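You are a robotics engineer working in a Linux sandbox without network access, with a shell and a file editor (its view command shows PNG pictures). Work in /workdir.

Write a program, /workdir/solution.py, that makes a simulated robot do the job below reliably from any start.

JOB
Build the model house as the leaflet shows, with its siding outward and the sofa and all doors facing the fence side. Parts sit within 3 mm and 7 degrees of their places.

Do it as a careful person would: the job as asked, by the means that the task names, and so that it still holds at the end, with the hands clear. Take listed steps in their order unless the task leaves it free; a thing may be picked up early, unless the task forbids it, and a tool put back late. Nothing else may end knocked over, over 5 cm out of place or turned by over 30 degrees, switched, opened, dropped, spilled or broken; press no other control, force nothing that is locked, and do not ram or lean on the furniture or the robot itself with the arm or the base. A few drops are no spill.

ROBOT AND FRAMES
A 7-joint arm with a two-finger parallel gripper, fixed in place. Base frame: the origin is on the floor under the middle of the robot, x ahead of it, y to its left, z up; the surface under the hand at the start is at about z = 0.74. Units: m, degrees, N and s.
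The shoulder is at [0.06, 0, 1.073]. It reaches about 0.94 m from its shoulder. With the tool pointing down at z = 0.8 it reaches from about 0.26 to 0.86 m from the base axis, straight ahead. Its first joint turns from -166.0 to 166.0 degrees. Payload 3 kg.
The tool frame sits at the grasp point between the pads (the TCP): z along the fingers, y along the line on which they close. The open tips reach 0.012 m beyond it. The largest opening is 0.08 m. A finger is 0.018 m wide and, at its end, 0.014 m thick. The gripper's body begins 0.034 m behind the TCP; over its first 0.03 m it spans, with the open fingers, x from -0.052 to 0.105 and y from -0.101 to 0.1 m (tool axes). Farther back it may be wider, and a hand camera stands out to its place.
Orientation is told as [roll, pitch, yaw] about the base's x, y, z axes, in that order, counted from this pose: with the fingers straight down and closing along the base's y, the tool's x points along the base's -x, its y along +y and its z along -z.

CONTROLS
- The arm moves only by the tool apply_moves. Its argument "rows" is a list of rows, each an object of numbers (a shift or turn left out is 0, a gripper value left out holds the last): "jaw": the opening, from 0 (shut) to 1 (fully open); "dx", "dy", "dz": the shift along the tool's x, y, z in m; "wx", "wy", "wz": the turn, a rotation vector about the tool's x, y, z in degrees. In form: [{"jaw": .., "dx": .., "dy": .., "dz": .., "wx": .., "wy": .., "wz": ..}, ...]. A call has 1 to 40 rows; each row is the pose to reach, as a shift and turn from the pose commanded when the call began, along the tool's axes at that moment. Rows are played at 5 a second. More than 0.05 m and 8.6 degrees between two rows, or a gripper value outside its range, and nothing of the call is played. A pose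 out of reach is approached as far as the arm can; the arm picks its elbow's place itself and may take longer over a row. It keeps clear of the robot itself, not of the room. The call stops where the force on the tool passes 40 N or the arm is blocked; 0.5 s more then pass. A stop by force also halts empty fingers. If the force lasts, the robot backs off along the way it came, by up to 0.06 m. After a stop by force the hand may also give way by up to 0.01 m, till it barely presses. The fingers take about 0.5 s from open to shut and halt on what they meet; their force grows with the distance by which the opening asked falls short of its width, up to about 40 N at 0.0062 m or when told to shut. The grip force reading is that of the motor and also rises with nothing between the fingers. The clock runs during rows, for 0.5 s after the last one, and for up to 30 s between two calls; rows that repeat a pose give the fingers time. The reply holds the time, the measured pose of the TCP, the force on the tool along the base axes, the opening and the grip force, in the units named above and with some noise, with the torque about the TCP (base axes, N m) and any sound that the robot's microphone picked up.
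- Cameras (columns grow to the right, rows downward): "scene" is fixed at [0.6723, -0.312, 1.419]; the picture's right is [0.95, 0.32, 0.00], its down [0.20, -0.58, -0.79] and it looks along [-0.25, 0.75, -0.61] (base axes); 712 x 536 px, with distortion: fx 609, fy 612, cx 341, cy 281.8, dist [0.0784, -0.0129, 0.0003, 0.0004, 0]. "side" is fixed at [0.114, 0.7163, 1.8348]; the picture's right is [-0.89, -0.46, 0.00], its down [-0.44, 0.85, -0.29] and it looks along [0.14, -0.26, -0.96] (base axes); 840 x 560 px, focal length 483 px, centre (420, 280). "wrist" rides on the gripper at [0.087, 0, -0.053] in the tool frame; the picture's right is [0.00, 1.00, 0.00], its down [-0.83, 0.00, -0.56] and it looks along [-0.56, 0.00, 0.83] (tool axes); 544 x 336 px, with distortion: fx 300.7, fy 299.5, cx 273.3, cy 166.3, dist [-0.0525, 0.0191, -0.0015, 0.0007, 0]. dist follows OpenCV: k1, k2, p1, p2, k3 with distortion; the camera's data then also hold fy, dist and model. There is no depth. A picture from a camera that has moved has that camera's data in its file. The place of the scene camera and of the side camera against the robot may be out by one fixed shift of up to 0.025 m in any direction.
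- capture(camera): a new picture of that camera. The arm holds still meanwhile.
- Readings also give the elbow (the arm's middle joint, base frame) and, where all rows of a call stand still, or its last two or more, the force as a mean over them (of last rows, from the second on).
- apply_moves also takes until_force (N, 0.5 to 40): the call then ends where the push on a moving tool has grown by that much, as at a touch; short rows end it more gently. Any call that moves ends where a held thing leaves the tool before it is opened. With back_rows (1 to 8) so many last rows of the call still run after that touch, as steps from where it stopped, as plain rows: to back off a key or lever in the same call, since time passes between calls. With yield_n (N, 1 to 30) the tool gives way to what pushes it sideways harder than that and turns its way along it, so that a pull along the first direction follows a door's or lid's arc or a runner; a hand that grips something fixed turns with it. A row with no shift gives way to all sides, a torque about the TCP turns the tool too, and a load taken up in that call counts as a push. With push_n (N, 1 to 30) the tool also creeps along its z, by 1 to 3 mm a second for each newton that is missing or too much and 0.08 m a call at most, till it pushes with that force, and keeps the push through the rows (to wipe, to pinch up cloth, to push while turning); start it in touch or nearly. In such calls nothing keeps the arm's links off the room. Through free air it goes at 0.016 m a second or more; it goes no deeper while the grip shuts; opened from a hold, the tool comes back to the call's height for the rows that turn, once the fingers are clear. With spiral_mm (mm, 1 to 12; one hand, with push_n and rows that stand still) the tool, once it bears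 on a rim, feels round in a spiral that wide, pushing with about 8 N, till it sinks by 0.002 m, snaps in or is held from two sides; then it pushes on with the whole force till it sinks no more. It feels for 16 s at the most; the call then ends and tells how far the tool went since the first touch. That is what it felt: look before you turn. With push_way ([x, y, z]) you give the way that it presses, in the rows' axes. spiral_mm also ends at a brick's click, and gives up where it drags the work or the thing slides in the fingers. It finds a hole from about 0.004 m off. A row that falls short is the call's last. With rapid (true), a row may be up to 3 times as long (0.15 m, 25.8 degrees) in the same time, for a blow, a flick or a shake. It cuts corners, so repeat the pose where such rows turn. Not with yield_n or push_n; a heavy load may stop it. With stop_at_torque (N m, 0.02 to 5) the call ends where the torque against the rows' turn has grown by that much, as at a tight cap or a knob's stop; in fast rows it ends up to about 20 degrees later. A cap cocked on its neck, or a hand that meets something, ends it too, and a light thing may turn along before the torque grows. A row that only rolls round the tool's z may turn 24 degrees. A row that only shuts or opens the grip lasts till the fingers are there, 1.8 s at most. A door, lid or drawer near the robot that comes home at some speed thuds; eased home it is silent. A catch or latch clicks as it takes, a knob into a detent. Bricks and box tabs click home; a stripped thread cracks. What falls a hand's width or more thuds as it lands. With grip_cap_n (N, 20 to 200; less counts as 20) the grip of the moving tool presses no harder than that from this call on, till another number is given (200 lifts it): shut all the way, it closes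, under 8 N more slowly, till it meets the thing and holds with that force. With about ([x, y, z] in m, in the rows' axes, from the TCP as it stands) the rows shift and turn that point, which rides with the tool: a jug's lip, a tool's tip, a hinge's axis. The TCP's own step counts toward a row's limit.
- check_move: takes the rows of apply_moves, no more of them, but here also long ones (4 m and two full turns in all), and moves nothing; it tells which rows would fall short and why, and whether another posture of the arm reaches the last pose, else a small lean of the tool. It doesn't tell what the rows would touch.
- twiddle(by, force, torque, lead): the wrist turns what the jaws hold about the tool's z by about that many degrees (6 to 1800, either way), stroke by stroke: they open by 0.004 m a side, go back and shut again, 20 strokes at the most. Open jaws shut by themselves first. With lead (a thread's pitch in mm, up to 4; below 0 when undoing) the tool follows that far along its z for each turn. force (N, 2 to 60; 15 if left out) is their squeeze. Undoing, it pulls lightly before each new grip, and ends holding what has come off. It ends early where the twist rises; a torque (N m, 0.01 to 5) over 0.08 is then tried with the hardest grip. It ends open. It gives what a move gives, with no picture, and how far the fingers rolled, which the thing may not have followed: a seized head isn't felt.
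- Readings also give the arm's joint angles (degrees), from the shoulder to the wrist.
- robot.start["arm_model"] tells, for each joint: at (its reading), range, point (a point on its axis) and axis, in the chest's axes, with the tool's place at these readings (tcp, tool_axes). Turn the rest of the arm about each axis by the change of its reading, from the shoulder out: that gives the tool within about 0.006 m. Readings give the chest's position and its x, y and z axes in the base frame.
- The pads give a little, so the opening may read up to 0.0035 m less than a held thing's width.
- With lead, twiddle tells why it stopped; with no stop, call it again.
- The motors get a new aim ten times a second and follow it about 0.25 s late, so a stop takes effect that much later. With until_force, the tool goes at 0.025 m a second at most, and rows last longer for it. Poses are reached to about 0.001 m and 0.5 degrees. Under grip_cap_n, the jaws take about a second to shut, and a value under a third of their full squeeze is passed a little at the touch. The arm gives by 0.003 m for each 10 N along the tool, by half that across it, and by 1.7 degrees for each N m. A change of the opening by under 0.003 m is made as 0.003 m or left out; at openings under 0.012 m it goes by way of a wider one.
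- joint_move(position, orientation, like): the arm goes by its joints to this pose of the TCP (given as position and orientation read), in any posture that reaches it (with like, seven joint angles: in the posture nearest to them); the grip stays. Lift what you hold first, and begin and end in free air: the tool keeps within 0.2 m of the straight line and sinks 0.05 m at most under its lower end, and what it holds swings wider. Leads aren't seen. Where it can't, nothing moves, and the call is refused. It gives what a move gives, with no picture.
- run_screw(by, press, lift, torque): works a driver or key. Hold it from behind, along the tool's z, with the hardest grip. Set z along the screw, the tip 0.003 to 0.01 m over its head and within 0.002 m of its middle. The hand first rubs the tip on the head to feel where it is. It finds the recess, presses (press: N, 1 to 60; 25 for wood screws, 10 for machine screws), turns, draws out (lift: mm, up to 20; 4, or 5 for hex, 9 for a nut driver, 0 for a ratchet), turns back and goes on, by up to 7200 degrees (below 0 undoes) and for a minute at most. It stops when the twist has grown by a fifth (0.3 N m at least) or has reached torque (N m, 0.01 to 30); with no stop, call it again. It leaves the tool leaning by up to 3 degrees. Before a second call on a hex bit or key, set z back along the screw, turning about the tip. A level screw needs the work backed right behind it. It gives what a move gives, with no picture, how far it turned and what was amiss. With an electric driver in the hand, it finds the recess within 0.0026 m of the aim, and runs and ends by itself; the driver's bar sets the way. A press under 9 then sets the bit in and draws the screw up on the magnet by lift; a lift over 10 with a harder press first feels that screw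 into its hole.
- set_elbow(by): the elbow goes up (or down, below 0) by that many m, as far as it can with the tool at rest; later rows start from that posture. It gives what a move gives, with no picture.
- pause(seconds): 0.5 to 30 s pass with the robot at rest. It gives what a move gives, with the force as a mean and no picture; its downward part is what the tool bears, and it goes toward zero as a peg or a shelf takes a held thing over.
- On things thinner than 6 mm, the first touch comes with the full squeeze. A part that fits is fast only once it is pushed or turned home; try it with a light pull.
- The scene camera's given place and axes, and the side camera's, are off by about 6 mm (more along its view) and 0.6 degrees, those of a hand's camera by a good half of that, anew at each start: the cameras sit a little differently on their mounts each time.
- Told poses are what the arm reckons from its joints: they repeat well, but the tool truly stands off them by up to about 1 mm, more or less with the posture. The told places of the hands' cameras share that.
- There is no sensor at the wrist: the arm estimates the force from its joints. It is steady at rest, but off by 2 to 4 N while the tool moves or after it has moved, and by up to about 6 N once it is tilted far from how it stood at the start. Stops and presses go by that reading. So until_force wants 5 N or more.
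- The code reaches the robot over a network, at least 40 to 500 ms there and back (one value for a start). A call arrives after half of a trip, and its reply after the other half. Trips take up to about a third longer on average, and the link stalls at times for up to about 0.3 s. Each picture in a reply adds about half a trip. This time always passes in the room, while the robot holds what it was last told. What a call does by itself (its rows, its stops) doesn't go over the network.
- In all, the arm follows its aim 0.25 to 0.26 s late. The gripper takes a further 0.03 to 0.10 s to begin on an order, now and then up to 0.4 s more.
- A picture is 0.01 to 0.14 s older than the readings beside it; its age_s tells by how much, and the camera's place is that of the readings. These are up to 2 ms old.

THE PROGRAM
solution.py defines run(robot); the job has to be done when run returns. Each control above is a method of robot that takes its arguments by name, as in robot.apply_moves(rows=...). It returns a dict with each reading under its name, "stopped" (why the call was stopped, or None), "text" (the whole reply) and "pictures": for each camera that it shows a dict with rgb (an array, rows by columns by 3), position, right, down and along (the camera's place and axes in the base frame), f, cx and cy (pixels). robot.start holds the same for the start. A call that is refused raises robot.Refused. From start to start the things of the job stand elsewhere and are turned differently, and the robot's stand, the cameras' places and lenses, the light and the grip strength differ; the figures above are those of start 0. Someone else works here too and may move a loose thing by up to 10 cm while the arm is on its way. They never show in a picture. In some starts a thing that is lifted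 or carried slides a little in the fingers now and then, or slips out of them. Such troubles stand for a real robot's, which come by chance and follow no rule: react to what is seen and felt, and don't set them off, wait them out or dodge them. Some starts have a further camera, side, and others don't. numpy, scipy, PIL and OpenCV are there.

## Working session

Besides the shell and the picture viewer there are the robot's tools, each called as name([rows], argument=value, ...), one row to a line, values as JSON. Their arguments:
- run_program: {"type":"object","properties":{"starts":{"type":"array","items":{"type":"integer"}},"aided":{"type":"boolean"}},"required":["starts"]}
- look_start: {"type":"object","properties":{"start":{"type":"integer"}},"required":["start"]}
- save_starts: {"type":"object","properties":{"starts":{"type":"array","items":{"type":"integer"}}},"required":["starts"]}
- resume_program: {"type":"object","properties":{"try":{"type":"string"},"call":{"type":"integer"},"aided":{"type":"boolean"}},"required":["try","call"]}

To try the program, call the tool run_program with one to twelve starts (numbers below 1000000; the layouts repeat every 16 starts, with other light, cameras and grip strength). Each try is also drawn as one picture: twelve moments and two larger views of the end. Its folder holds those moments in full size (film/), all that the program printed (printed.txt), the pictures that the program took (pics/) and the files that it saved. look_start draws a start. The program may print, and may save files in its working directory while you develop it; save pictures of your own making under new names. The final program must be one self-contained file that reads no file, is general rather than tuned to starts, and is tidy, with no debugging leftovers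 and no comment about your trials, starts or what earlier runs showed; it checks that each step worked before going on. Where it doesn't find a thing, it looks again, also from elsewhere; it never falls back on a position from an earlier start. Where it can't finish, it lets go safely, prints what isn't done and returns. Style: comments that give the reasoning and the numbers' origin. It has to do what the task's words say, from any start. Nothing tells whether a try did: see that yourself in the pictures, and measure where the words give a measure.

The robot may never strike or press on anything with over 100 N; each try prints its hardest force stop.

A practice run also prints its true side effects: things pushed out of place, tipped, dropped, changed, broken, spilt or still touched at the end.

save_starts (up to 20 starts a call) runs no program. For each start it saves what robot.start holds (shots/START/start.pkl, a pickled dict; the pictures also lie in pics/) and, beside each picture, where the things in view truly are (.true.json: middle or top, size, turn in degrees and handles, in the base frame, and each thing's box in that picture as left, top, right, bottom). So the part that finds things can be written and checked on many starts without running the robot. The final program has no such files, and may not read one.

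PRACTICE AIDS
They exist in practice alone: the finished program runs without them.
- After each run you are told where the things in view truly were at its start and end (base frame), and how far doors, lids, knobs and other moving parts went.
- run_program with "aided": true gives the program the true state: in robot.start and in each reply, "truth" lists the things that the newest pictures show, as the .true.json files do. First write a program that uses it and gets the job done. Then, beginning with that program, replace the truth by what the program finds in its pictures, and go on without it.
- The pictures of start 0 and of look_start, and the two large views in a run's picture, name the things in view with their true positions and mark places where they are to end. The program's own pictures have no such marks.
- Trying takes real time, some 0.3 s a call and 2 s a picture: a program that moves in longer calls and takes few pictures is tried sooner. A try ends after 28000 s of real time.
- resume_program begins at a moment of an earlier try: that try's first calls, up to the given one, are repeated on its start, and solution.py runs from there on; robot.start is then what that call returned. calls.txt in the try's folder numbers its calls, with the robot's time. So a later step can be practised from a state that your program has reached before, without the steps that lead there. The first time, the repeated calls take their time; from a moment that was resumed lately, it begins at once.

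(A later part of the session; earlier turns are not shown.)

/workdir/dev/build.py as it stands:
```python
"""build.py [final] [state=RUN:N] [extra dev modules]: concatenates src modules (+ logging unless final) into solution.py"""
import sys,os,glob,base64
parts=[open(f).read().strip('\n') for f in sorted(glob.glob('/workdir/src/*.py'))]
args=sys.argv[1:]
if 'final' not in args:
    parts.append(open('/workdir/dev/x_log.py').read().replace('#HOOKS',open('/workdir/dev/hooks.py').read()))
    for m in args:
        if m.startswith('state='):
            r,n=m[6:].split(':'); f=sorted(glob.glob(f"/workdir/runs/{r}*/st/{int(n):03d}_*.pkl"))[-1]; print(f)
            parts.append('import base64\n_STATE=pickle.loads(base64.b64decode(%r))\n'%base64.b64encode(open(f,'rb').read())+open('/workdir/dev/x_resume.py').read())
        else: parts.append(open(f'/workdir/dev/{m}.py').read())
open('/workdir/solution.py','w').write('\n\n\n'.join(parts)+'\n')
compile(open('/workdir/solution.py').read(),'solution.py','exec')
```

run_program(starts=[246,250,251,252,253,254,255,256,257,258,259,260], aided=true)

```text
start 246: the program ran to its end; ended at 127 s after 32 calls; force stops 0; side effects: none; picture: runs/039_start246/film.png
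truly, at the start (base frame, m): garden base middle [0.56, 0.282, 0.75], turned 89.0 degrees; end wall middle [0.43, 0.623, 0.789], turned -90.0 degrees; end wall middle [0.475, 0.623, 0.789], turned -90.0 degrees; window wall middle [0.52, 0.623, 0.785], turned -90.0 degrees; door wall middle [0.385, 0.623, 0.785], turned -90.0 degrees; fence panel middle [0.588, 0.669, 0.768], turned -90.0 degrees; fence panel middle [0.588, 0.579, 0.768], turned -90.0 degrees; model sofa middle [0.33, 0.476, 0.753], turned -145.0 degrees; model water heater middle [0.377, 0.317, 0.763], turned 32.0 degrees; attic floor middle [0.612, 0.014, 0.753], turned -79.0 degrees; house roof middle [0.453, 0.022, 0.768], turned -3.0 degrees; chimney middle [0.341, 0.124, 0.761], turned -30.0 degrees; model garage middle [0.575, -0.203, 0.762], turned -51.0 degrees; garage roof middle [0.398, -0.199, 0.748], turned -172.0 degrees; model pool middle [0.351, 0.236, 0.75], turned 12.0 degrees; model doghouse middle [0.735, -0.177, 0.755], turned 125.0 degrees
truly, at the end (base frame, m): garden base middle [0.56, 0.282, 0.75], turned 89.0 degrees; end wall middle [0.43, 0.623, 0.789], turned -90.0 degrees; end wall middle [0.475, 0.623, 0.789], turned -90.0 degrees; window wall middle [0.52, 0.623, 0.785], turned -90.0 degrees; door wall middle [0.385, 0.623, 0.785], turned -90.0 degrees; fence panel middle [0.588, 0.669, 0.768], turned -90.0 degrees; fence panel middle [0.588, 0.579, 0.768], turned -90.0 degrees; model sofa middle [0.33, 0.476, 0.753], turned -145.0 degrees; model water heater middle [0.377, 0.317, 0.763], turned 32.0 degrees; attic floor middle [0.612, 0.014, 0.753], turned -79.0 degrees; house roof middle [0.453, 0.022, 0.768], turned -3.0 degrees; chimney middle [0.341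, 0.124, 0.761], turned -30.0 degrees; model garage middle [0.575, -0.203, 0.762], turned -51.0 degrees; garage roof middle [0.398, -0.199, 0.748], turned -172.0 degrees; model pool middle [0.351, 0.236, 0.75], turned 12.0 degrees; model doghouse middle [0.735, -0.177, 0.755], turned 125.0 degrees
Not done: sofa, heater, left wall, right wall, door wall, window wall, garage, attic floor, garage roof, house roof, pool, doghouse, chimney, right fence, left fence

start 250: the program ran to its end; ended at 107 s after 32 calls; force stops 0; side effects: none; picture: runs/039_start250/film.png
truly, at the start (base frame, m): garden base middle [0.487, 0.083, 0.75], turned -77.0 degrees; end wall middle [0.422, 0.399, 0.789], turned -76.0 degrees; end wall middle [0.466, 0.41, 0.789], turned -76.0 degrees; window wall middle [0.51, 0.422, 0.785], turned -76.0 degrees; door wall middle [0.379, 0.388, 0.785], turned -76.0 degrees; fence panel middle [0.564, 0.482, 0.768], turned -76.0 degrees; fence panel middle [0.587, 0.395, 0.768], turned -76.0 degrees; model sofa middle [0.269, 0.438, 0.753], turned 121.0 degrees; model water heater middle [0.28, 0.045, 0.763], turned 54.0 degrees; attic floor middle [0.597, -0.217, 0.753], turned -71.0 degrees; house roof middle [0.405, -0.204, 0.768], turned -94.0 degrees; chimney middle [0.499, -0.209, 0.761], turned -120.0 degrees; model garage middle [0.631, -0.353, 0.762], turned 102.0 degrees; garage roof middle [0.296, -0.351, 0.748], turned 163.0 degrees; model pool middle [0.295, -0.221, 0.75], turned 105.0 degrees; model doghouse middle [0.465, -0.335, 0.755], turned 141.0 degrees
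truly, at the end (base frame, m): garden base middle [0.487, 0.083, 0.75], turned -77.0 degrees; end wall middle [0.422, 0.399, 0.789], turned -76.0 degrees; end wall middle [0.466, 0.41, 0.789], turned -76.0 degrees; window wall middle [0.51, 0.422, 0.785], turned -76.0 degrees; door wall middle [0.379, 0.388, 0.785], turned -76.0 degrees; fence panel middle [0.564, 0.482, 0.768], turned -76.0 degrees; fence panel middle [0.587, 0.395, 0.768], turned -76.0 degrees; model sofa middle [0.269, 0.438, 0.753], turned 121.0 degrees; model water heater middle [0.28, 0.045, 0.763], turned 54.0 degrees; attic floor middle [0.597, -0.217, 0.753], turned -71.0 degrees; house roof middle [0.405, -0.204, 0.768], turned -94.0 degrees; chimney middle [0.499, -0.209, 0.761], turned -120.0 degrees; model garage middle [0.631, -0.353, 0.762], turned 102.0 degrees; garage roof middle [0.296, -0.351, 0.748], turned 163.0 degrees; model pool middle [0.295, -0.221, 0.75], turned 105.0 degrees; model doghouse middle [0.465, -0.335, 0.755], turned 141.0 degrees
Not done: sofa, heater, left wall, right wall, door wall, window wall, garage, attic floor, garage roof, house roof, pool, doghouse, chimney, right fence, left fence

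start 251: the program ran to its end; ended at 110 s after 33 calls; force stops 0; side effects: none; picture: runs/039_start251/film.png
truly, at the start (base frame, m): garden base middle [0.559, 0.143, 0.75], turned -84.0 degrees; end wall middle [0.539, 0.456, 0.789], turned -75.0 degrees; end wall middle [0.583, 0.467, 0.789], turned -75.0 degrees; window wall middle [0.627, 0.479, 0.785], turned -75.0 degrees; door wall middle [0.496, 0.444, 0.785], turned -75.0 degrees; fence panel middle [0.681, 0.54, 0.768], turned -75.0 degrees; fence panel middle [0.704, 0.453, 0.768], turned -75.0 degrees; model sofa middle [0.39, 0.18, 0.753], turned -38.0 degrees; model water heater middle [0.384, 0.055, 0.763], turned 114.0 degrees; attic floor middle [0.714, -0.352, 0.753], turned 47.0 degrees; house roof middle [0.532, -0.172, 0.768], turned -100.0 degrees; chimney middle [0.736, -0.173, 0.761], turned -156.0 degrees; model garage middle [0.391, -0.247, 0.762], turned 74.0 degrees; garage roof middle [0.525, -0.361, 0.748], turned -94.0 degrees; model pool middle [0.416, -0.149, 0.75], turned 111.0 degrees; model doghouse middle [0.814, -0.142, 0.755], turned -100.0 degrees
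truly, at the end (base frame, m): garden base middle [0.559, 0.143, 0.75], turned -84.0 degrees; end wall middle [0.539, 0.456, 0.789], turned -75.0 degrees; end wall middle [0.583, 0.467, 0.789], turned -75.0 degrees; window wall middle [0.627, 0.479, 0.785], turned -75.0 degrees; door wall middle [0.496, 0.444, 0.785], turned -75.0 degrees; fence panel middle [0.681, 0.54, 0.768], turned -75.0 degrees; fence panel middle [0.704, 0.453, 0.768], turned -75.0 degrees; model sofa middle [0.39, 0.18, 0.753], turned -38.0 degrees; model water heater middle [0.384, 0.055, 0.763], turned 114.0 degrees; attic floor middle [0.714, -0.352, 0.753], turned 47.0 degrees; house roof middle [0.532, -0.172, 0.768], turned -100.0 degrees; chimney middle [0.736, -0.173, 0.761], turned -156.0 degrees; model garage middle [0.391, -0.247, 0.762], turned 74.0 degrees; garage roof middle [0.525, -0.361, 0.748], turned -94.0 degrees; model pool middle [0.416, -0.149, 0.75], turned 111.0 degrees; model doghouse middle [0.814, -0.142, 0.755], turned -100.0 degrees
Not done: sofa, heater, left wall, right wall, door wall, window wall, garage, attic floor, garage roof, house roof, pool, doghouse, chimney, right fence, left fence

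start 252: the program ran to its end; ended at 121 s after 32 calls; force stops 0; side effects: none; picture: runs/039_start252/film.png
truly, at the start (base frame, m): garden base middle [0.272, 0.536, 0.75], turned -47.0 degrees; end wall middle [-0.035, 0.734, 0.789], turned -64.0 degrees; end wall middle [0.006, 0.754, 0.789], turned -64.0 degrees; window wall middle [0.046, 0.774, 0.785], turned -64.0 degrees; door wall middle [-0.075, 0.714, 0.785], turned -64.0 degrees; fence panel middle [0.087, 0.845, 0.768], turned -64.0 degrees; fence panel middle [0.127, 0.764, 0.768], turned -64.0 degrees; model sofa middle [-0.094, 0.603, 0.753], turned 61.0 degrees; model water heater middle [0.377, 0.081, 0.763], turned 117.0 degrees; attic floor middle [0.534, 0.359, 0.753], turned -44.0 degrees; house roof middle [0.392, 0.225, 0.768], turned -150.0 degrees; chimney middle [0.269, 0.316, 0.761], turned -137.0 degrees; model garage middle [0.621, 0.107, 0.762], turned 58.0 degrees; garage roof middle [0.464, 0.098, 0.748], turned -106.0 degrees; model pool middle [0.11, 0.458, 0.75], turned -147.0 degrees; model doghouse middle [0.618, 0.415, 0.755], turned 129.0 degrees
truly, at the end (base frame, m): garden base middle [0.272, 0.536, 0.75], turned -47.0 degrees; end wall middle [-0.035, 0.734, 0.789], turned -64.0 degrees; end wall middle [0.006, 0.754, 0.789], turned -64.0 degrees; window wall middle [0.046, 0.774, 0.785], turned -64.0 degrees; door wall middle [-0.075, 0.714, 0.785], turned -64.0 degrees; fence panel middle [0.087, 0.845, 0.768], turned -64.0 degrees; fence panel middle [0.127, 0.764, 0.768], turned -64.0 degrees; model sofa middle [-0.094, 0.603, 0.753], turned 61.0 degrees; model water heater middle [0.377, 0.081, 0.763], turned 117.0 degrees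; attic floor middle [0.534, 0.359, 0.753], turned -44.0 degrees; house roof middle [0.392, 0.225, 0.768], turned -150.0 degrees; chimney middle [0.269, 0.316, 0.761], turned -137.0 degrees; model garage middle [0.621, 0.107, 0.762], turned 58.0 degrees; garage roof middle [0.464, 0.098, 0.748], turned -106.0 degrees; model pool middle [0.11, 0.458, 0.75], turned -147.0 degrees; model doghouse middle [0.618, 0.415, 0.755], turned 129.0 degrees
Not done: sofa, heater, left wall, right wall, door wall, window wall, garage, attic floor, garage roof, house roof, pool, doghouse, chimney, right fence, left fence

start 253: the program ran to its end; ended at 119 s after 31 calls; force stops 0; side effects: none; picture: runs/039_start253/film.png
truly, at the start (base frame, m): garden base middle [0.305, 0.425, 0.75], turned -45.0 degrees; end wall middle [0.101, 0.659, 0.789], turned -19.0 degrees; end wall middle [0.116, 0.702, 0.789], turned -19.0 degrees; window wall middle [0.131, 0.744, 0.785], turned -19.0 degrees; door wall middle [0.086, 0.617, 0.785], turned -19.0 degrees; fence panel middle [0.111, 0.823, 0.768], turned -19.0 degrees; fence panel middle [0.196, 0.793, 0.768], turned -19.0 degrees; model sofa middle [0.118, 0.315, 0.753], turned -15.0 degrees; model water heater middle [0.145, 0.376, 0.763], turned 62.0 degrees; attic floor middle [0.6, 0.28, 0.753], turned -37.0 degrees; house roof middle [0.456, 0.2, 0.768], turned -50.0 degrees; chimney middle [0.208, 0.275, 0.761], turned 46.0 degrees; model garage middle [0.291, 0.181, 0.762], turned 33.0 degrees; garage roof middle [0.602, 0.011, 0.748], turned -37.0 degrees; model pool middle [0.042, 0.496, 0.75], turned 165.0 degrees; model doghouse middle [0.49, 0.481, 0.755], turned 31.0 degrees
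truly, at the end (base frame, m): garden base middle [0.305, 0.425, 0.75], turned -45.0 degrees; end wall middle [0.101, 0.659, 0.789], turned -19.0 degrees; end wall middle [0.116, 0.702, 0.789], turned -19.0 degrees; window wall middle [0.131, 0.744, 0.785], turned -19.0 degrees; door wall middle [0.086, 0.617, 0.785], turned -19.0 degrees; fence panel middle [0.111, 0.823, 0.768], turned -19.0 degrees; fence panel middle [0.196, 0.793, 0.768], turned -19.0 degrees; model sofa middle [0.118, 0.315, 0.753], turned -15.0 degrees; model water heater middle [0.145, 0.376, 0.763], turned 62.0 degrees; attic floor middle [0.6, 0.28, 0.753], turned -37.0 degrees; house roof middle [0.456, 0.2, 0.768], turned -50.0 degrees; chimney middle [0.208, 0.275, 0.761], turned 46.0 degrees; model garage middle [0.291, 0.181, 0.762], turned 33.0 degrees; garage roof middle [0.602, 0.011, 0.748], turned -37.0 degrees; model pool middle [0.042, 0.496, 0.75], turned 165.0 degrees; model doghouse middle [0.49, 0.481, 0.755], turned 31.0 degrees
Not done: sofa, heater, left wall, right wall, door wall, window wall, garage, attic floor, garage roof, house roof, pool, doghouse, chimney, right fence, left fence

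start 254: the program ran to its end; ended at 112 s after 30 calls; force stops 0; side effects: none; picture: runs/039_start254/film.png
truly, at the start (base frame, m): garden base middle [0.522, 0.267, 0.75], turned -89.0 degrees; end wall middle [0.468, 0.633, 0.789], turned -108.0 degrees; end wall middle [0.511, 0.619, 0.789], turned -108.0 degrees; window wall middle [0.554, 0.605, 0.785], turned -108.0 degrees; door wall middle [0.425, 0.646, 0.785], turned -108.0 degrees; fence panel middle [0.632, 0.628, 0.768], turned -108.0 degrees; fence panel middle [0.605, 0.542, 0.768], turned -108.0 degrees; model sofa middle [0.358, 0.424, 0.753], turned 64.0 degrees; model water heater middle [0.352, 0.255, 0.763], turned -70.0 degrees; attic floor middle [0.55, 0.005, 0.753], turned -90.0 degrees; house roof middle [0.423, -0.007, 0.768], turned -89.0 degrees; chimney middle [0.284, 0.442, 0.761], turned 169.0 degrees; model garage middle [0.636, -0.194, 0.762], turned 58.0 degrees; garage roof middle [0.388, -0.175, 0.748], turned -107.0 degrees; model pool middle [0.268, 0.233, 0.75], turned -22.0 degrees; model doghouse middle [0.73, -0.062, 0.755], turned -73.0 degrees
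truly, at the end (base frame, m): garden base middle [0.522, 0.267, 0.75], turned -89.0 degrees; end wall middle [0.468, 0.633, 0.789], turned -108.0 degrees; end wall middle [0.511, 0.619, 0.789], turned -108.0 degrees; window wall middle [0.554, 0.605, 0.785], turned -108.0 degrees; door wall middle [0.425, 0.646, 0.785], turned -108.0 degrees; fence panel middle [0.632, 0.628, 0.768], turned -108.0 degrees; fence panel middle [0.605, 0.542, 0.768], turned -108.0 degrees; model sofa middle [0.358, 0.424, 0.753], turned 64.0 degrees; model water heater middle [0.352, 0.255, 0.763], turned -70.0 degrees; attic floor middle [0.55, 0.005, 0.753], turned -90.0 degrees; house roof middle [0.423, -0.007, 0.768], turned -89.0 degrees; chimney middle [0.284, 0.442, 0.761], turned 169.0 degrees; model garage middle [0.636, -0.194, 0.762], turned 58.0 degrees; garage roof middle [0.388, -0.175, 0.748], turned -107.0 degrees; model pool middle [0.268, 0.233, 0.75], turned -22.0 degrees; model doghouse middle [0.73, -0.062, 0.755], turned -73.0 degrees
Not done: sofa, heater, left wall, right wall, door wall, window wall, garage, attic floor, garage roof, house roof, pool, doghouse, chimney, right fence, left fence

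start 255: the program ran to its end; ended at 118 s after 31 calls; force stops 0; side effects: none; picture: runs/039_start255/film.png
truly, at the start (base frame, m): garden base middle [0.345, 0.455, 0.75], turned -49.0 degrees; end wall middle [0.08, 0.618, 0.789], turned -33.0 degrees; end wall middle [0.104, 0.655, 0.789], turned -33.0 degrees; window wall middle [0.129, 0.693, 0.785], turned -33.0 degrees; door wall middle [0.055, 0.58, 0.785], turned -33.0 degrees; fence panel middle [0.129, 0.774, 0.768], turned -33.0 degrees; fence panel middle [0.204, 0.725, 0.768], turned -33.0 degrees; model sofa middle [0.065, 0.465, 0.753], turned -66.0 degrees; model water heater middle [0.177, 0.365, 0.763], turned -69.0 degrees; attic floor middle [0.561, 0.279, 0.753], turned -48.0 degrees; house roof middle [0.466, 0.19, 0.768], turned -47.0 degrees; chimney middle [0.234, 0.254, 0.761], turned 36.0 degrees; model garage middle [0.749, 0.337, 0.762], turned -125.0 degrees; garage roof middle [0.541, 0.053, 0.748], turned 37.0 degrees; model pool middle [0.411, 0.081, 0.75], turned 129.0 degrees; model doghouse middle [0.565, 0.113, 0.755], turned -129.0 degrees
truly, at the end (base frame, m): garden base middle [0.345, 0.455, 0.75], turned -49.0 degrees; end wall middle [0.08, 0.618, 0.789], turned -33.0 degrees; end wall middle [0.104, 0.655, 0.789], turned -33.0 degrees; window wall middle [0.129, 0.693, 0.785], turned -33.0 degrees; door wall middle [0.055, 0.58, 0.785], turned -33.0 degrees; fence panel middle [0.129, 0.774, 0.768], turned -33.0 degrees; fence panel middle [0.204, 0.725, 0.768], turned -33.0 degrees; model sofa middle [0.065, 0.465, 0.753], turned -66.0 degrees; model water heater middle [0.177, 0.365, 0.763], turned -69.0 degrees; attic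 floor middle [0.561, 0.279, 0.753], turned -48.0 degrees; house roof middle [0.466, 0.19, 0.768], turned -47.0 degrees; chimney middle [0.234, 0.254, 0.761], turned 36.0 degrees; model garage middle [0.749, 0.337, 0.762], turned -125.0 degrees; garage roof middle [0.541, 0.053, 0.748], turned 37.0 degrees; model pool middle [0.411, 0.081, 0.75], turned 129.0 degrees; model doghouse middle [0.565, 0.113, 0.755], turned -129.0 degrees
Not done: sofa, heater, left wall, right wall, door wall, window wall, garage, attic floor, garage roof, house roof, pool, doghouse, chimney, right fence, left fence

start 256: the program ran to its end; ended at 125 s after 34 calls; force stops 0; side effects: none; picture: runs/039_start256/film.png
truly, at the start (base frame, m): garden base middle [0.279, 0.522, 0.75], turned -49.0 degrees; end wall middle [-0.067, 0.662, 0.789], turned -48.0 degrees; end wall middle [-0.033, 0.692, 0.789], turned -48.0 degrees; window wall middle [0.0, 0.722, 0.785], turned -48.0 degrees; door wall middle [-0.1, 0.631, 0.785], turned -48.0 degrees; fence panel middle [0.02, 0.801, 0.768], turned -48.0 degrees; fence panel middle [0.081, 0.734, 0.768], turned -48.0 degrees; model sofa middle [0.013, 0.53, 0.753], turned -120.0 degrees; model water heater middle [0.213, 0.342, 0.763], turned 147.0 degrees; attic floor middle [0.787, 0.31, 0.753], turned -36.0 degrees; house roof middle [0.48, 0.347, 0.768], turned -44.0 degrees; chimney middle [0.367, 0.303, 0.761], turned 49.0 degrees; model garage middle [0.623, 0.244, 0.762], turned -53.0 degrees; garage roof middle [0.625, 0.429, 0.748], turned -157.0 degrees; model pool middle [0.163, 0.398, 0.75], turned 86.0 degrees; model doghouse middle [0.423, 0.262, 0.755], turned -95.0 degrees
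truly, at the end (base frame, m): garden base middle [0.279, 0.522, 0.75], turned -49.0 degrees; end wall middle [-0.067, 0.662, 0.789], turned -48.0 degrees; end wall middle [-0.033, 0.692, 0.789], turned -48.0 degrees; window wall middle [0.0, 0.722, 0.785], turned -48.0 degrees; door wall middle [-0.1, 0.631, 0.785], turned -48.0 degrees; fence panel middle [0.02, 0.801, 0.768], turned -48.0 degrees; fence panel middle [0.081, 0.734, 0.768], turned -48.0 degrees; model sofa middle [0.013, 0.53, 0.753], turned -120.0 degrees; model water heater middle [0.213, 0.342, 0.763], turned 147.0 degrees; attic floor middle [0.787, 0.31, 0.753], turned -36.0 degrees; house roof middle [0.48, 0.347, 0.768], turned -44.0 degrees; chimney middle [0.367, 0.303, 0.761], turned 49.0 degrees; model garage middle [0.623, 0.244, 0.762], turned -53.0 degrees; garage roof middle [0.625, 0.429, 0.748], turned -157.0 degrees; model pool middle [0.163, 0.398, 0.75], turned 86.0 degrees; model doghouse middle [0.423, 0.262, 0.755], turned -95.0 degrees
Not done: sofa, heater, left wall, right wall, door wall, window wall, garage, attic floor, garage roof, house roof, pool, doghouse, chimney, right fence, left fence

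start 257: the program ran to its end; ended at 102 s after 29 calls; force stops 0; side effects: none; picture: runs/039_start257/film.png
truly, at the start (base frame, m): garden base middle [0.348, 0.436, 0.75], turned -47.0 degrees; end wall middle [0.064, 0.606, 0.789], turned -29.0 degrees; end wall middle [0.086, 0.646, 0.789], turned -29.0 degrees; window wall middle [0.108, 0.685, 0.785], turned -29.0 degrees; door wall middle [0.042, 0.567, 0.785], turned -29.0 degrees; fence panel middle [0.101, 0.766, 0.768], turned -29.0 degrees; fence panel middle [0.18, 0.723, 0.768], turned -29.0 degrees; model sofa middle [0.354, 0.107, 0.753], turned 75.0 degrees; model water heater middle [0.245, 0.318, 0.763], turned 59.0 degrees; attic floor middle [0.794, 0.217, 0.753], turned 44.0 degrees; house roof middle [0.449, 0.157, 0.768], turned -41.0 degrees; chimney middle [0.286, 0.256, 0.761], turned 37.0 degrees; model garage middle [0.437, 0.014, 0.762], turned -149.0 degrees; garage roof middle [0.581, 0.025, 0.748], turned 154.0 degrees; model pool middle [0.194, 0.25, 0.75], turned -113.0 degrees; model doghouse middle [0.652, 0.277, 0.755], turned 163.0 degrees
truly, at the end (base frame, m): garden base middle [0.348, 0.436, 0.75], turned -47.0 degrees; end wall middle [0.064, 0.606, 0.789], turned -29.0 degrees; end wall middle [0.086, 0.646, 0.789], turned -29.0 degrees; window wall middle [0.108, 0.685, 0.785], turned -29.0 degrees; door wall middle [0.042, 0.567, 0.785], turned -29.0 degrees; fence panel middle [0.101, 0.766, 0.768], turned -29.0 degrees; fence panel middle [0.18, 0.723, 0.768], turned -29.0 degrees; model sofa middle [0.354, 0.107, 0.753], turned 75.0 degrees; model water heater middle [0.245, 0.318, 0.763], turned 59.0 degrees; attic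 floor middle [0.794, 0.217, 0.753], turned 44.0 degrees; house roof middle [0.449, 0.157, 0.768], turned -41.0 degrees; chimney middle [0.286, 0.256, 0.761], turned 37.0 degrees; model garage middle [0.437, 0.014, 0.762], turned -149.0 degrees; garage roof middle [0.581, 0.025, 0.748], turned 154.0 degrees; model pool middle [0.194, 0.25, 0.75], turned -113.0 degrees; model doghouse middle [0.652, 0.277, 0.755], turned 163.0 degrees
Not done: sofa, heater, left wall, right wall, door wall, window wall, garage, attic floor, garage roof, house roof, pool, doghouse, chimney, right fence, left fence

start 258: the program ran to its end; ended at 108 s after 32 calls; force stops 0; side effects: none; picture: runs/039_start258/film.png
truly, at the start (base frame, m): garden base middle [0.275, 0.456, 0.75], turned -55.0 degrees; end wall middle [-0.009, 0.635, 0.789], turned -39.0 degrees; end wall middle [0.019, 0.67, 0.789], turned -39.0 degrees; window wall middle [0.047, 0.705, 0.785], turned -39.0 degrees; door wall middle [-0.037, 0.599, 0.785], turned -39.0 degrees; fence panel middle [0.054, 0.786, 0.768], turned -39.0 degrees; fence panel middle [0.125, 0.73, 0.768], turned -39.0 degrees; model sofa middle [0.009, 0.468, 0.753], turned 41.0 degrees; model water heater middle [0.62, 0.226, 0.763], turned -45.0 degrees; attic floor middle [0.515, 0.281, 0.753], turned -51.0 degrees; house roof middle [0.381, 0.149, 0.768], turned 133.0 degrees; chimney middle [0.532, 0.403, 0.761], turned 4.0 degrees; model garage middle [0.648, 0.152, 0.762], turned 141.0 degrees; garage roof middle [0.775, 0.294, 0.748], turned 20.0 degrees; model pool middle [0.159, 0.315, 0.75], turned 21.0 degrees; model doghouse middle [0.537, 0.112, 0.755], turned -139.0 degrees
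truly, at the end (base frame, m): garden base middle [0.275, 0.456, 0.75], turned -55.0 degrees; end wall middle [-0.009, 0.635, 0.789], turned -39.0 degrees; end wall middle [0.019, 0.67, 0.789], turned -39.0 degrees; window wall middle [0.047, 0.705, 0.785], turned -39.0 degrees; door wall middle [-0.037, 0.599, 0.785], turned -39.0 degrees; fence panel middle [0.054, 0.786, 0.768], turned -39.0 degrees; fence panel middle [0.125, 0.73, 0.768], turned -39.0 degrees; model sofa middle [0.009, 0.468, 0.753], turned 41.0 degrees; model water heater middle [0.62, 0.226, 0.763], turned -45.0 degrees; attic floor middle [0.515, 0.281, 0.753], turned -51.0 degrees; house roof middle [0.381, 0.149, 0.768], turned 133.0 degrees; chimney middle [0.532, 0.403, 0.761], turned 4.0 degrees; model garage middle [0.648, 0.152, 0.762], turned 141.0 degrees; garage roof middle [0.775, 0.294, 0.748], turned 20.0 degrees; model pool middle [0.159, 0.315, 0.75], turned 21.0 degrees; model doghouse middle [0.537, 0.112, 0.755], turned -139.0 degrees
Not done: sofa, heater, left wall, right wall, door wall, window wall, garage, attic floor, garage roof, house roof, pool, doghouse, chimney, right fence, left fence

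start 259: the program ran to its end; ended at 114 s after 31 calls; force stops 0; side effects: none; picture: runs/039_start259/film.png
truly, at the start (base frame, m): garden base middle [0.333, 0.487, 0.75], turned -46.0 degrees; end wall middle [0.084, 0.72, 0.789], turned -54.0 degrees; end wall middle [0.12, 0.747, 0.789], turned -54.0 degrees; window wall middle [0.157, 0.773, 0.785], turned -54.0 degrees; door wall middle [0.048, 0.693, 0.785], turned -54.0 degrees; fence panel middle [0.185, 0.85, 0.768], turned -54.0 degrees; fence panel middle [0.238, 0.777, 0.768], turned -54.0 degrees; model sofa middle [0.134, 0.42, 0.753], turned -65.0 degrees; model water heater middle [0.046, 0.474, 0.763], turned -138.0 degrees; attic floor middle [0.783, 0.393, 0.753], turned 134.0 degrees; house roof middle [0.534, 0.311, 0.768], turned -119.0 degrees; chimney middle [0.426, 0.097, 0.761], turned 148.0 degrees; model garage middle [0.692, 0.155, 0.762], turned 58.0 degrees; garage roof middle [0.41, 0.168, 0.748], turned -46.0 degrees; model pool middle [0.221, 0.336, 0.75], turned -104.0 degrees; model doghouse middle [0.65, 0.266, 0.755], turned 94.0 degrees
truly, at the end (base frame, m): garden base middle [0.333, 0.487, 0.75], turned -46.0 degrees; end wall middle [0.084, 0.72, 0.789], turned -54.0 degrees; end wall middle [0.12, 0.747, 0.789], turned -54.0 degrees; window wall middle [0.157, 0.773, 0.785], turned -54.0 degrees; door wall middle [0.048, 0.693, 0.785], turned -54.0 degrees; fence panel middle [0.185, 0.85, 0.768], turned -54.0 degrees; fence panel middle [0.238, 0.777, 0.768], turned -54.0 degrees; model sofa middle [0.134, 0.42, 0.753], turned -65.0 degrees; model water heater middle [0.046, 0.474, 0.763], turned -138.0 degrees; attic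 floor middle [0.783, 0.393, 0.753], turned 134.0 degrees; house roof middle [0.534, 0.311, 0.768], turned -119.0 degrees; chimney middle [0.426, 0.097, 0.761], turned 148.0 degrees; model garage middle [0.692, 0.155, 0.762], turned 58.0 degrees; garage roof middle [0.41, 0.168, 0.748], turned -46.0 degrees; model pool middle [0.221, 0.336, 0.75], turned -104.0 degrees; model doghouse middle [0.65, 0.266, 0.755], turned 94.0 degrees
Not done: sofa, heater, left wall, right wall, door wall, window wall, garage, attic floor, garage roof, house roof, pool, doghouse, chimney, right fence, left fence

start 260: the program ran to its end; ended at 135 s after 35 calls; force stops 0; side effects: none; picture: runs/039_start260/film.png
truly, at the start (base frame, m): garden base middle [0.369, 0.486, 0.75], turned -44.0 degrees; end wall middle [0.055, 0.634, 0.789], turned -27.0 degrees; end wall middle [0.075, 0.674, 0.789], turned -27.0 degrees; window wall middle [0.096, 0.714, 0.785], turned -27.0 degrees; door wall middle [0.034, 0.594, 0.785], turned -27.0 degrees; fence panel middle [0.087, 0.795, 0.768], turned -27.0 degrees; fence panel middle [0.167, 0.754, 0.768], turned -27.0 degrees; model sofa middle [0.112, 0.46, 0.753], turned -50.0 degrees; model water heater middle [0.422, 0.088, 0.763], turned -48.0 degrees; attic floor middle [0.608, 0.306, 0.753], turned -34.0 degrees; house roof middle [0.496, 0.22, 0.768], turned -46.0 degrees; chimney middle [0.384, 0.273, 0.761], turned 85.0 degrees; model garage middle [0.612, 0.034, 0.762], turned -11.0 degrees; garage roof middle [0.386, 0.188, 0.748], turned 47.0 degrees; model pool middle [0.277, 0.328, 0.75], turned -35.0 degrees; model doghouse middle [0.591, 0.139, 0.755], turned -119.0 degrees
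truly, at the end (base frame, m): garden base middle [0.369, 0.486, 0.75], turned -44.0 degrees; end wall middle [0.055, 0.634, 0.789], turned -27.0 degrees; end wall middle [0.075, 0.674, 0.789], turned -27.0 degrees; window wall middle [0.096, 0.714, 0.785], turned -27.0 degrees; door wall middle [0.034, 0.594, 0.785], turned -27.0 degrees; fence panel middle [0.087, 0.795, 0.768], turned -27.0 degrees; fence panel middle [0.167, 0.754, 0.768], turned -27.0 degrees; model sofa middle [0.112, 0.46, 0.753], turned -50.0 degrees; model water heater middle [0.422, 0.088, 0.763], turned -48.0 degrees; attic floor middle [0.608, 0.306, 0.753], turned -34.0 degrees; house roof middle [0.496, 0.22, 0.768], turned -46.0 degrees; chimney middle [0.384, 0.273, 0.761], turned 85.0 degrees; model garage middle [0.612, 0.034, 0.762], turned -11.0 degrees; garage roof middle [0.386, 0.188, 0.748], turned 47.0 degrees; model pool middle [0.277, 0.328, 0.75], turned -35.0 degrees; model doghouse middle [0.591, 0.139, 0.755], turned -119.0 degrees
Not done: sofa, heater, left wall, right wall, door wall, window wall, garage, attic floor, garage roof, house roof, pool, doghouse, chimney, right fence, left fence
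```

```bash
cd /workdir; for d in runs/039_*; do echo $d $(grep -c CHECK $d/log.txt) checks; grep -E "BAD|no truth|Stopped|Trace|False" $d/log.txt; done; grep -E "fences_on|walls_on|cand rack|CHECK" runs/039_start246/log.txt
```

```text
runs/039_start246 17 checks
[31 109s cpu71] CHECK rack no truth
[31 109s cpu71] CHECK fence 1 | fence | fence panel | 88.1 mm 0.4 deg BAD
[31 109s cpu71] CHECK wall 2 | end wall | end wall | 43.8 mm 0.3 deg BAD
runs/039_start250 17 checks
[31 105s cpu69] CHECK rack no truth
[31 105s cpu69] CHECK fence 1 | fence | fence panel | 89.4 mm 0.3 deg BAD
[31 105s cpu69] CHECK wall 2 | end wall | end wall | 44.5 mm 0.5 deg BAD
runs/039_start251 17 checks
[32 108s cpu68] CHECK rack no truth
[32 108s cpu68] CHECK fence 1 | fence | fence panel | 90.0 mm -0.3 deg BAD
[32 108s cpu68] CHECK wall 2 | end wall | end wall | 43.2 mm -0.3 deg BAD
runs/039_start252 17 checks
[31 118s cpu66] CHECK rack no truth
[31 118s cpu66] CHECK fence 1 | fence | fence panel | 89.9 mm 0.7 deg BAD
[31 118s cpu66] CHECK wall 2 | end wall | end wall | 44.8 mm 0.4 deg BAD
runs/039_start253 17 checks
[30 116s cpu71] CHECK rack no truth
[30 116s cpu71] CHECK fence 1 | fence | fence panel | 89.8 mm -0.5 deg BAD
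[30 116s cpu71] CHECK wall 2 | end wall | end wall | 44.4 mm -1.1 deg BAD
runs/039_start254 17 checks
[29 80s cpu68] CHECK rack no truth
[29 80s cpu68] CHECK fence 1 | fence | fence panel | 88.6 mm 0.7 deg BAD
[29 80s cpu68] CHECK wall 2 | end wall | end wall | 43.9 mm 0.5 deg BAD
runs/039_start255 17 checks
[30 100s cpu71] CHECK rack no truth
[30 100s cpu71] CHECK fence 1 | fence | fence panel | 89.7 mm -0.3 deg BAD
[30 100s cpu71] CHECK wall 2 | end wall | end wall | 43.0 mm -0.5 deg BAD
runs/039_start256 17 checks
[33 123s cpu71] CHECK rack no truth
[33 123s cpu71] CHECK fence 1 | fence | fence panel | 89.7 mm 0.3 deg BAD
[33 123s cpu71] CHECK wall 2 | end wall | end wall | 44.2 mm 0.0 deg BAD
runs/039_start257 17 checks
[28 71s cpu66] CHECK rack no truth
[28 71s cpu66] CHECK fence 1 | fence | fence panel | 92.1 mm 0.3 deg BAD
[28 71s cpu66] CHECK wall 2 | end wall | door wall | 45.1 mm 0.3 deg BAD
runs/039_start258 17 checks
[31 106s cpu66] CHECK rack no truth
[31 106s cpu66] CHECK fence 1 | fence | fence panel | 89.4 mm 0.7 deg BAD
[31 106s cpu66] CHECK wall 2 | end wall | end wall | 45.1 mm 0.5 deg BAD
runs/039_start259 17 checks
[30 111s cpu68] CHECK rack no truth
[30 111s cpu68] CHECK fence 1 | fence | fence panel | 90.0 mm 0.5 deg BAD
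[30 111s cpu68] CHECK wall 2 | end wall | end wall | 45.0 mm 0.0 deg BAD
runs/039_start260 17 checks
[34 132s cpu77] CHECK rack no truth
[34 132s cpu77] CHECK fence 1 | fence | fence panel | 89.6 mm 0.5 deg BAD
[34 132s cpu77] CHECK wall 2 | end wall | door wall | 44.9 mm -0.4 deg BAD
[27 55s cpu31] cand rack ['e0.70 p0.83']
[29 79s cpu33]   fences_on ['e0.69 p0.79', 'e0.83 p0.76', 'e0.81 p0.86']
[29 79s cpu35]   fences_on ['e0.70 p0.79', 'e0.00 p0.77', 'e0.00 p0.75']
[29 79s cpu37]   fences_on ['e0.58 p0.68', 'e0.12 p0.90', 'e0.09 p0.89']
[29 79s cpu38]   fences_on ['e0.55 p0.65', 'e0.26 p0.83', 'e0.26 p0.73']
[29 79s cpu39]   fences_on ['e0.54 p0.57', 'e0.30 p0.18', 'e0.29 p0.14']
[29 79s cpu40]   fences_on ['e0.52 p0.61', 'e0.03 p0.44', 'e0.03 p0.45']
[29 79s cpu44]   walls_on ['e0.91 p0.77', 'e0.89 p0.78', 'e0.85 p0.87', 'e0.91 p0.81']
[31 109s cpu71] CHECK base | base | garden base | 1.9 mm -0.4 deg 
[31 109s cpu71] CHECK rack no truth
[31 109s cpu71] CHECK fence 1 | fence | fence panel | 88.1 mm 0.4 deg BAD
[31 109s cpu71] CHECK fence 2 | fence | fence panel | 2.2 mm 0.2 deg 
[31 109s cpu71] CHECK wall 1 | door wall | door wall | 1.9 mm 0.2 deg 
[31 109s cpu71] CHECK wall 2 | end wall | end wall | 43.8 mm 0.3 deg BAD
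[31 109s cpu71] CHECK wall 3 | end wall | end wall | 1.8 mm -0.1 deg 
[31 109s cpu71] CHECK wall 4 | window wall | window wall | 1.9 mm 0.2 deg 
[31 109s cpu71] CHECK house roof | house roof | house roof | 1.5 mm 0.2 deg 
[31 109s cpu71] CHECK attic floor | attic floor | attic floor | 1.7 mm -0.6 deg 
[31 109s cpu71] CHECK garage | garage | model garage | 1.8 mm 0.3 deg 
[31 109s cpu71] CHECK garage roof | garage roof | garage roof | 1.9 mm 0.5 deg 
[31 109s cpu71] CHECK pool | pool | model pool | 1.4 mm -0.0 deg 
[31 109s cpu71] CHECK sofa | sofa | model sofa | 1.2 mm 0.1 deg 
[31 109s cpu71] CHECK doghouse | doghouse | model doghouse | 1.8 mm 1.1 deg 
[31 109s cpu71] CHECK chimney | chimney | chimney | 2.0 mm 1.3 deg 
[31 109s cpu71] CHECK heater | heater | model water heater | 1.2 mm -0.0 deg 
```

```bash
cd /workdir; python dev/build.py final && cp solution.py bak/final_039.py; python dev/lint.py | tail; python dev/build.py; cat dev/sum.sh
```

```text
LONG 2017 121             starts = [rack @ shift(y=slots * RACK_PITCH * MM) @ turn(Z, way) for
unused []
#!/bin/sh
# sum.sh RUN: the events of interest in each start of a run
for d in /workdir/runs/$1_start*; do echo "== $(basename $d)"; grep -E "PRINT|NOT PLACED|SPIRAL|trace|MAKE|PUSH|PULLED|GAVE|TEST|MOVED|SOUGHT|REFUSED|ROUND|Traceback|force|thud" $d/log.txt | grep -v "spiral_mm" | cut -c1-${2:-150}; done
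```

run_program(starts=[261,262,263,264,265,266], aided=true)

```text
start 261: the program ran to its end; ended at 1032 s after 403 calls; force stops 0; side effects: none; picture: runs/040_start261/film.png
truly, at the start (base frame, m): garden base middle [0.557, -0.172, 0.75], turned -136.0 degrees; end wall middle [0.687, 0.163, 0.789], turned -114.0 degrees; end wall middle [0.728, 0.144, 0.789], turned -114.0 degrees; window wall middle [0.769, 0.125, 0.785], turned -114.0 degrees; door wall middle [0.646, 0.181, 0.785], turned -114.0 degrees; fence panel middle [0.849, 0.138, 0.768], turned -114.0 degrees; fence panel middle [0.812, 0.056, 0.768], turned -114.0 degrees; model sofa middle [0.483, -0.006, 0.753], turned 113.0 degrees; model water heater middle [0.268, -0.157, 0.763], turned -69.0 degrees; attic floor middle [0.362, -0.528, 0.753], turned -95.0 degrees; house roof middle [0.268, -0.332, 0.768], turned -128.0 degrees; chimney middle [0.212, -0.169, 0.761], turned 28.0 degrees; model garage middle [0.153, -0.277, 0.762], turned 146.0 degrees; garage roof middle [0.054, -0.38, 0.748], turned -89.0 degrees; model pool middle [0.514, 0.079, 0.75], turned 105.0 degrees; model doghouse middle [0.131, -0.473, 0.755], turned 68.0 degrees
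truly, at the end (base frame, m): garden base middle [0.555, -0.172, 0.75], turned -137.0 degrees; end wall middle [0.679, -0.102, 0.791], turned 133.0 degrees; end wall middle [0.588, -0.189, 0.791], turned -47.0 degrees; window wall middle [0.664, -0.178, 0.787], turned 43.0 degrees; door wall middle [0.603, -0.113, 0.787], turned -137.0 degrees; fence panel middle [0.583, -0.024, 0.77], turned -137.0 degrees; fence panel middle [0.515, -0.089, 0.77], turned -136.0 degrees; model sofa middle [0.652, -0.139, 0.768], turned -136.0 degrees; model water heater middle [0.619, -0.179, 0.776], turned -27.0 degrees; attic floor middle [0.634, -0.145, 0.835], turned 44.0 degrees; house roof middle [0.634, -0.145, 0.858], turned -137.0 degrees; chimney middle [0.596, -0.181, 0.877], turned 133.0 degrees; model garage middle [0.557, -0.232, 0.777], turned -136.0 degrees; garage roof middle [0.558, -0.232, 0.8], turned 44.0 degrees; model pool middle [0.501, -0.295, 0.765], turned 125.0 degrees; model doghouse middle [0.434, -0.224, 0.77], turned -136.0 degrees
sofa: it isn't where it was
The house is built.

start 262: the program ran to its end; ended at 898 s after 376 calls; force stops 1, the hardest at 40 N; side effects: none; picture: runs/040_start262/film.png
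truly, at the start (base frame, m): garden base middle [0.56, 0.282, 0.75], turned 89.0 degrees; end wall middle [0.43, 0.623, 0.789], turned -90.0 degrees; end wall middle [0.475, 0.623, 0.789], turned -90.0 degrees; window wall middle [0.52, 0.623, 0.785], turned -90.0 degrees; door wall middle [0.385, 0.623, 0.785], turned -90.0 degrees; fence panel middle [0.588, 0.669, 0.768], turned -90.0 degrees; fence panel middle [0.588, 0.579, 0.768], turned -90.0 degrees; model sofa middle [0.33, 0.476, 0.753], turned -145.0 degrees; model water heater middle [0.377, 0.317, 0.763], turned 32.0 degrees; attic floor middle [0.612, 0.014, 0.753], turned -79.0 degrees; house roof middle [0.453, 0.022, 0.768], turned -3.0 degrees; chimney middle [0.341, 0.124, 0.761], turned -30.0 degrees; model garage middle [0.575, -0.203, 0.762], turned -51.0 degrees; garage roof middle [0.398, -0.199, 0.748], turned -172.0 degrees; model pool middle [0.351, 0.236, 0.75], turned 12.0 degrees; model doghouse middle [0.735, -0.177, 0.755], turned 125.0 degrees
truly, at the end (base frame, m): garden base middle [0.56, 0.282, 0.75], turned 89.0 degrees; end wall middle [0.523, 0.144, 0.791], turned -2.0 degrees; end wall middle [0.525, 0.271, 0.791], turned 178.0 degrees; window wall middle [0.479, 0.209, 0.787], turned -91.0 degrees; door wall middle [0.568, 0.207, 0.787], turned 89.0 degrees; fence panel middle [0.646, 0.158, 0.77], turned -91.0 degrees; fence panel middle [0.648, 0.251, 0.77], turned 89.0 degrees; model sofa middle [0.515, 0.19, 0.768], turned 89.0 degrees; model water heater middle [0.51, 0.241, 0.776], turned 19.0 degrees; attic floor middle [0.524, 0.208, 0.835], turned -91.0 degrees; house roof middle [0.524, 0.209, 0.858], turned 89.0 degrees; chimney middle [0.525, 0.261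, 0.877], turned -91.0 degrees; model garage middle [0.517, 0.323, 0.777], turned 89.0 degrees; garage roof middle [0.517, 0.323, 0.8], turned -91.0 degrees; model pool middle [0.511, 0.407, 0.765], turned -90.0 degrees; model doghouse middle [0.608, 0.404, 0.77], turned 89.0 degrees
The house is built.

start 263: the program ran to its end; ended at 874 s after 368 calls; force stops 0; side effects: none; picture: runs/040_start263/film.png
truly, at the start (base frame, m): garden base middle [0.356, 0.479, 0.75], turned -44.0 degrees; end wall middle [0.0, 0.629, 0.789], turned -54.0 degrees; end wall middle [0.037, 0.656, 0.789], turned -54.0 degrees; window wall middle [0.074, 0.682, 0.785], turned -54.0 degrees; door wall middle [-0.036, 0.603, 0.785], turned -54.0 degrees; fence panel middle [0.103, 0.758, 0.768], turned -54.0 degrees; fence panel middle [0.155, 0.685, 0.768], turned -54.0 degrees; model sofa middle [0.294, 0.308, 0.753], turned 1.0 degrees; model water heater middle [0.162, 0.472, 0.763], turned -65.0 degrees; attic floor middle [0.625, 0.32, 0.753], turned 136.0 degrees; house roof middle [0.465, 0.205, 0.768], turned -126.0 degrees; chimney middle [0.533, 0.061, 0.761], turned -82.0 degrees; model garage middle [0.601, 0.171, 0.762], turned -135.0 degrees; garage roof middle [0.644, 0.067, 0.748], turned -73.0 degrees; model pool middle [0.164, 0.331, 0.75], turned 121.0 degrees; model doghouse middle [0.736, 0.247, 0.755], turned 15.0 degrees
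truly, at the end (base frame, m): garden base middle [0.356, 0.479, 0.75], turned -44.0 degrees; end wall middle [0.28, 0.6, 0.791], turned -133.0 degrees; end wall middle [0.372, 0.513, 0.791], turned 46.0 degrees; window wall middle [0.357, 0.589, 0.787], turned 136.0 degrees; door wall middle [0.295, 0.524, 0.787], turned -44.0 degrees; fence panel middle [0.275, 0.435, 0.77], turned -44.0 degrees; fence panel middle [0.207, 0.5, 0.77], turned -43.0 degrees; model sofa middle [0.318, 0.575, 0.768], turned -44.0 degrees; model water heater middle [0.36, 0.543, 0.776], turned -98.0 degrees; attic floor middle [0.326, 0.557, 0.835], turned 136.0 degrees; house roof middle [0.325, 0.557, 0.858], turned -44.0 degrees; chimney middle [0.363, 0.521, 0.877], turned -44.0 degrees; model garage middle [0.416, 0.485, 0.777], turned -43.0 degrees; garage roof middle [0.416, 0.485, 0.8], turned 137.0 degrees; model pool middle [0.481, 0.431, 0.765], turned 171.0 degrees; model doghouse middle [0.414, 0.362, 0.77], turned -43.0 degrees
The house is built.

start 264: the program ran to its end; ended at 989 s after 364 calls; force stops 0; side effects: none; picture: runs/040_start264/film.png
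truly, at the start (base frame, m): garden base middle [0.292, 0.506, 0.75], turned -45.0 degrees; end wall middle [0.006, 0.606, 0.789], turned -44.0 degrees; end wall middle [0.037, 0.639, 0.789], turned -44.0 degrees; window wall middle [0.068, 0.671, 0.785], turned -44.0 degrees; door wall middle [-0.025, 0.574, 0.785], turned -44.0 degrees; fence panel middle [0.082, 0.752, 0.768], turned -44.0 degrees; fence panel middle [0.147, 0.69, 0.768], turned -44.0 degrees; model sofa middle [-0.071, 0.526, 0.753], turned -111.0 degrees; model water heater middle [0.121, 0.399, 0.763], turned -135.0 degrees; attic floor middle [0.509, 0.352, 0.753], turned -40.0 degrees; house roof middle [0.431, 0.219, 0.768], turned -45.0 degrees; chimney middle [0.293, 0.166, 0.761], turned -56.0 degrees; model garage middle [0.673, 0.278, 0.762], turned 134.0 degrees; garage roof middle [0.626, 0.154, 0.748], turned 64.0 degrees; model pool middle [0.259, 0.275, 0.75], turned -70.0 degrees; model doghouse middle [0.772, 0.309, 0.755], turned -23.0 degrees
truly, at the end (base frame, m): garden base middle [0.292, 0.506, 0.75], turned -45.0 degrees; end wall middle [0.22, 0.629, 0.791], turned -135.0 degrees; end wall middle [0.308, 0.539, 0.791], turned 44.0 degrees; window wall middle [0.296, 0.615, 0.787], turned 134.0 degrees; door wall middle [0.232, 0.552, 0.787], turned -45.0 degrees; fence panel middle [0.209, 0.464, 0.77], turned -45.0 degrees; fence panel middle [0.143, 0.531, 0.77], turned -45.0 degrees; model sofa middle [0.257, 0.603, 0.768], turned -45.0 degrees; model water heater middle [0.297, 0.569, 0.776], turned -143.0 degrees; attic floor middle [0.264, 0.584, 0.835], turned -45.0 degrees; house roof middle [0.265, 0.584, 0.858], turned -45.0 degrees; chimney middle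 [0.301, 0.547, 0.877], turned -46.0 degrees; model garage middle [0.352, 0.509, 0.777], turned -45.0 degrees; garage roof middle [0.352, 0.509, 0.8], turned 135.0 degrees; model pool middle [0.416, 0.453, 0.765], turned 1.0 degrees; model doghouse middle [0.347, 0.386, 0.77], turned -45.0 degrees
The house is built.

start 265: the program ran to its end; ended at 1707 s after 608 calls; force stops 0; side effects: none; picture: runs/040_start265/film.png
truly, at the start (base frame, m): garden base middle [0.5, 0.178, 0.75], turned 94.0 degrees; end wall middle [0.481, 0.501, 0.789], turned -82.0 degrees; end wall middle [0.526, 0.508, 0.789], turned -82.0 degrees; window wall middle [0.57, 0.515, 0.785], turned -82.0 degrees; door wall middle [0.437, 0.495, 0.785], turned -82.0 degrees; fence panel middle [0.631, 0.569, 0.768], turned -82.0 degrees; fence panel middle [0.644, 0.48, 0.768], turned -82.0 degrees; model sofa middle [0.274, 0.476, 0.753], turned 40.0 degrees; model water heater middle [0.297, 0.004, 0.763], turned 137.0 degrees; attic floor middle [0.558, -0.084, 0.753], turned -91.0 degrees; house roof middle [0.412, -0.089, 0.768], turned -85.0 degrees; chimney middle [0.308, -0.1, 0.761], turned 132.0 degrees; model garage middle [0.539, -0.308, 0.762], turned 116.0 degrees; garage roof middle [0.387, -0.264, 0.748], turned -63.0 degrees; model pool middle [0.309, 0.15, 0.75], turned -14.0 degrees; model doghouse middle [0.602, -0.188, 0.755], turned -113.0 degrees
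truly, at the end (base frame, m): garden base middle [0.5, 0.178, 0.75], turned 94.0 degrees; end wall middle [0.474, 0.038, 0.791], turned 4.0 degrees; end wall middle [0.466, 0.163, 0.791], turned -176.0 degrees; window wall middle [0.425, 0.097, 0.787], turned -86.0 degrees; door wall middle [0.515, 0.104, 0.787], turned 94.0 degrees; fence panel middle [0.596, 0.062, 0.77], turned -86.0 degrees; fence panel middle [0.59, 0.156, 0.77], turned 93.0 degrees; model sofa middle [0.464, 0.083, 0.768], turned 94.0 degrees; model water heater middle [0.454, 0.133, 0.776], turned 126.0 degrees; attic floor middle [0.47, 0.1, 0.835], turned -86.0 degrees; house roof middle [0.47, 0.1, 0.858], turned 94.0 degrees; chimney middle [0.466, 0.152, 0.877], turned -176.0 degrees; model garage middle [0.452, 0.214, 0.777], turned 94.0 degrees; garage roof middle [0.452, 0.214, 0.8], turned -86.0 degrees; model pool middle [0.44, 0.298, 0.765], turned 21.0 degrees; model doghouse middle [0.536, 0.305, 0.77], turned 94.0 degrees
right wall: it doesn't go in
right wall: it slipped out of the fingers
window wall: it doesn't seem to sit right
right fence: it slipped out of the fingers
The house is built.

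start 266: the program ran to its end; ended at 1038 s after 415 calls; force stops 0; side effects: none; picture: runs/040_start266/film.png
truly, at the start (base frame, m): garden base middle [0.487, 0.083, 0.75], turned -77.0 degrees; end wall middle [0.422, 0.399, 0.789], turned -76.0 degrees; end wall middle [0.466, 0.41, 0.789], turned -76.0 degrees; window wall middle [0.51, 0.422, 0.785], turned -76.0 degrees; door wall middle [0.379, 0.388, 0.785], turned -76.0 degrees; fence panel middle [0.564, 0.482, 0.768], turned -76.0 degrees; fence panel middle [0.587, 0.395, 0.768], turned -76.0 degrees; model sofa middle [0.269, 0.438, 0.753], turned 121.0 degrees; model water heater middle [0.28, 0.045, 0.763], turned 54.0 degrees; attic floor middle [0.597, -0.217, 0.753], turned -71.0 degrees; house roof middle [0.405, -0.204, 0.768], turned -94.0 degrees; chimney middle [0.499, -0.209, 0.761], turned -120.0 degrees; model garage middle [0.631, -0.353, 0.762], turned 102.0 degrees; garage roof middle [0.296, -0.351, 0.748], turned 163.0 degrees; model pool middle [0.295, -0.221, 0.75], turned 105.0 degrees; model doghouse middle [0.465, -0.335, 0.755], turned 141.0 degrees
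truly, at the end (base frame, m): garden base middle [0.487, 0.083, 0.75], turned -77.0 degrees; end wall middle [0.489, 0.226, 0.791], turned -167.0 degrees; end wall middle [0.518, 0.102, 0.791], turned 13.0 degrees; window wall middle [0.547, 0.174, 0.787], turned 103.0 degrees; door wall middle [0.46, 0.154, 0.787], turned -77.0 degrees; fence panel middle [0.395, 0.09, 0.77], turned -77.0 degrees; fence panel middle [0.373, 0.181, 0.77], turned -77.0 degrees; model sofa middle [0.507, 0.183, 0.768], turned -77.0 degrees; model water heater middle [0.525, 0.134, 0.776], turned 54.0 degrees; attic floor middle [0.504, 0.164, 0.835], turned 103.0 degrees; house roof middle [0.504, 0.164, 0.858], turned -76.0 degrees; chimney middle [0.516, 0.113, 0.877], turned -77.0 degrees; model garage middle [0.54, 0.054, 0.777], turned -77.0 degrees; garage roof middle [0.54, 0.054, 0.8], turned -77.0 degrees; model pool middle [0.566, -0.026, 0.765], turned -126.0 degrees; model doghouse middle [0.472, -0.048, 0.77], turned -77.0 degrees
attic floor: it slipped out of the fingers
The house is built.
```

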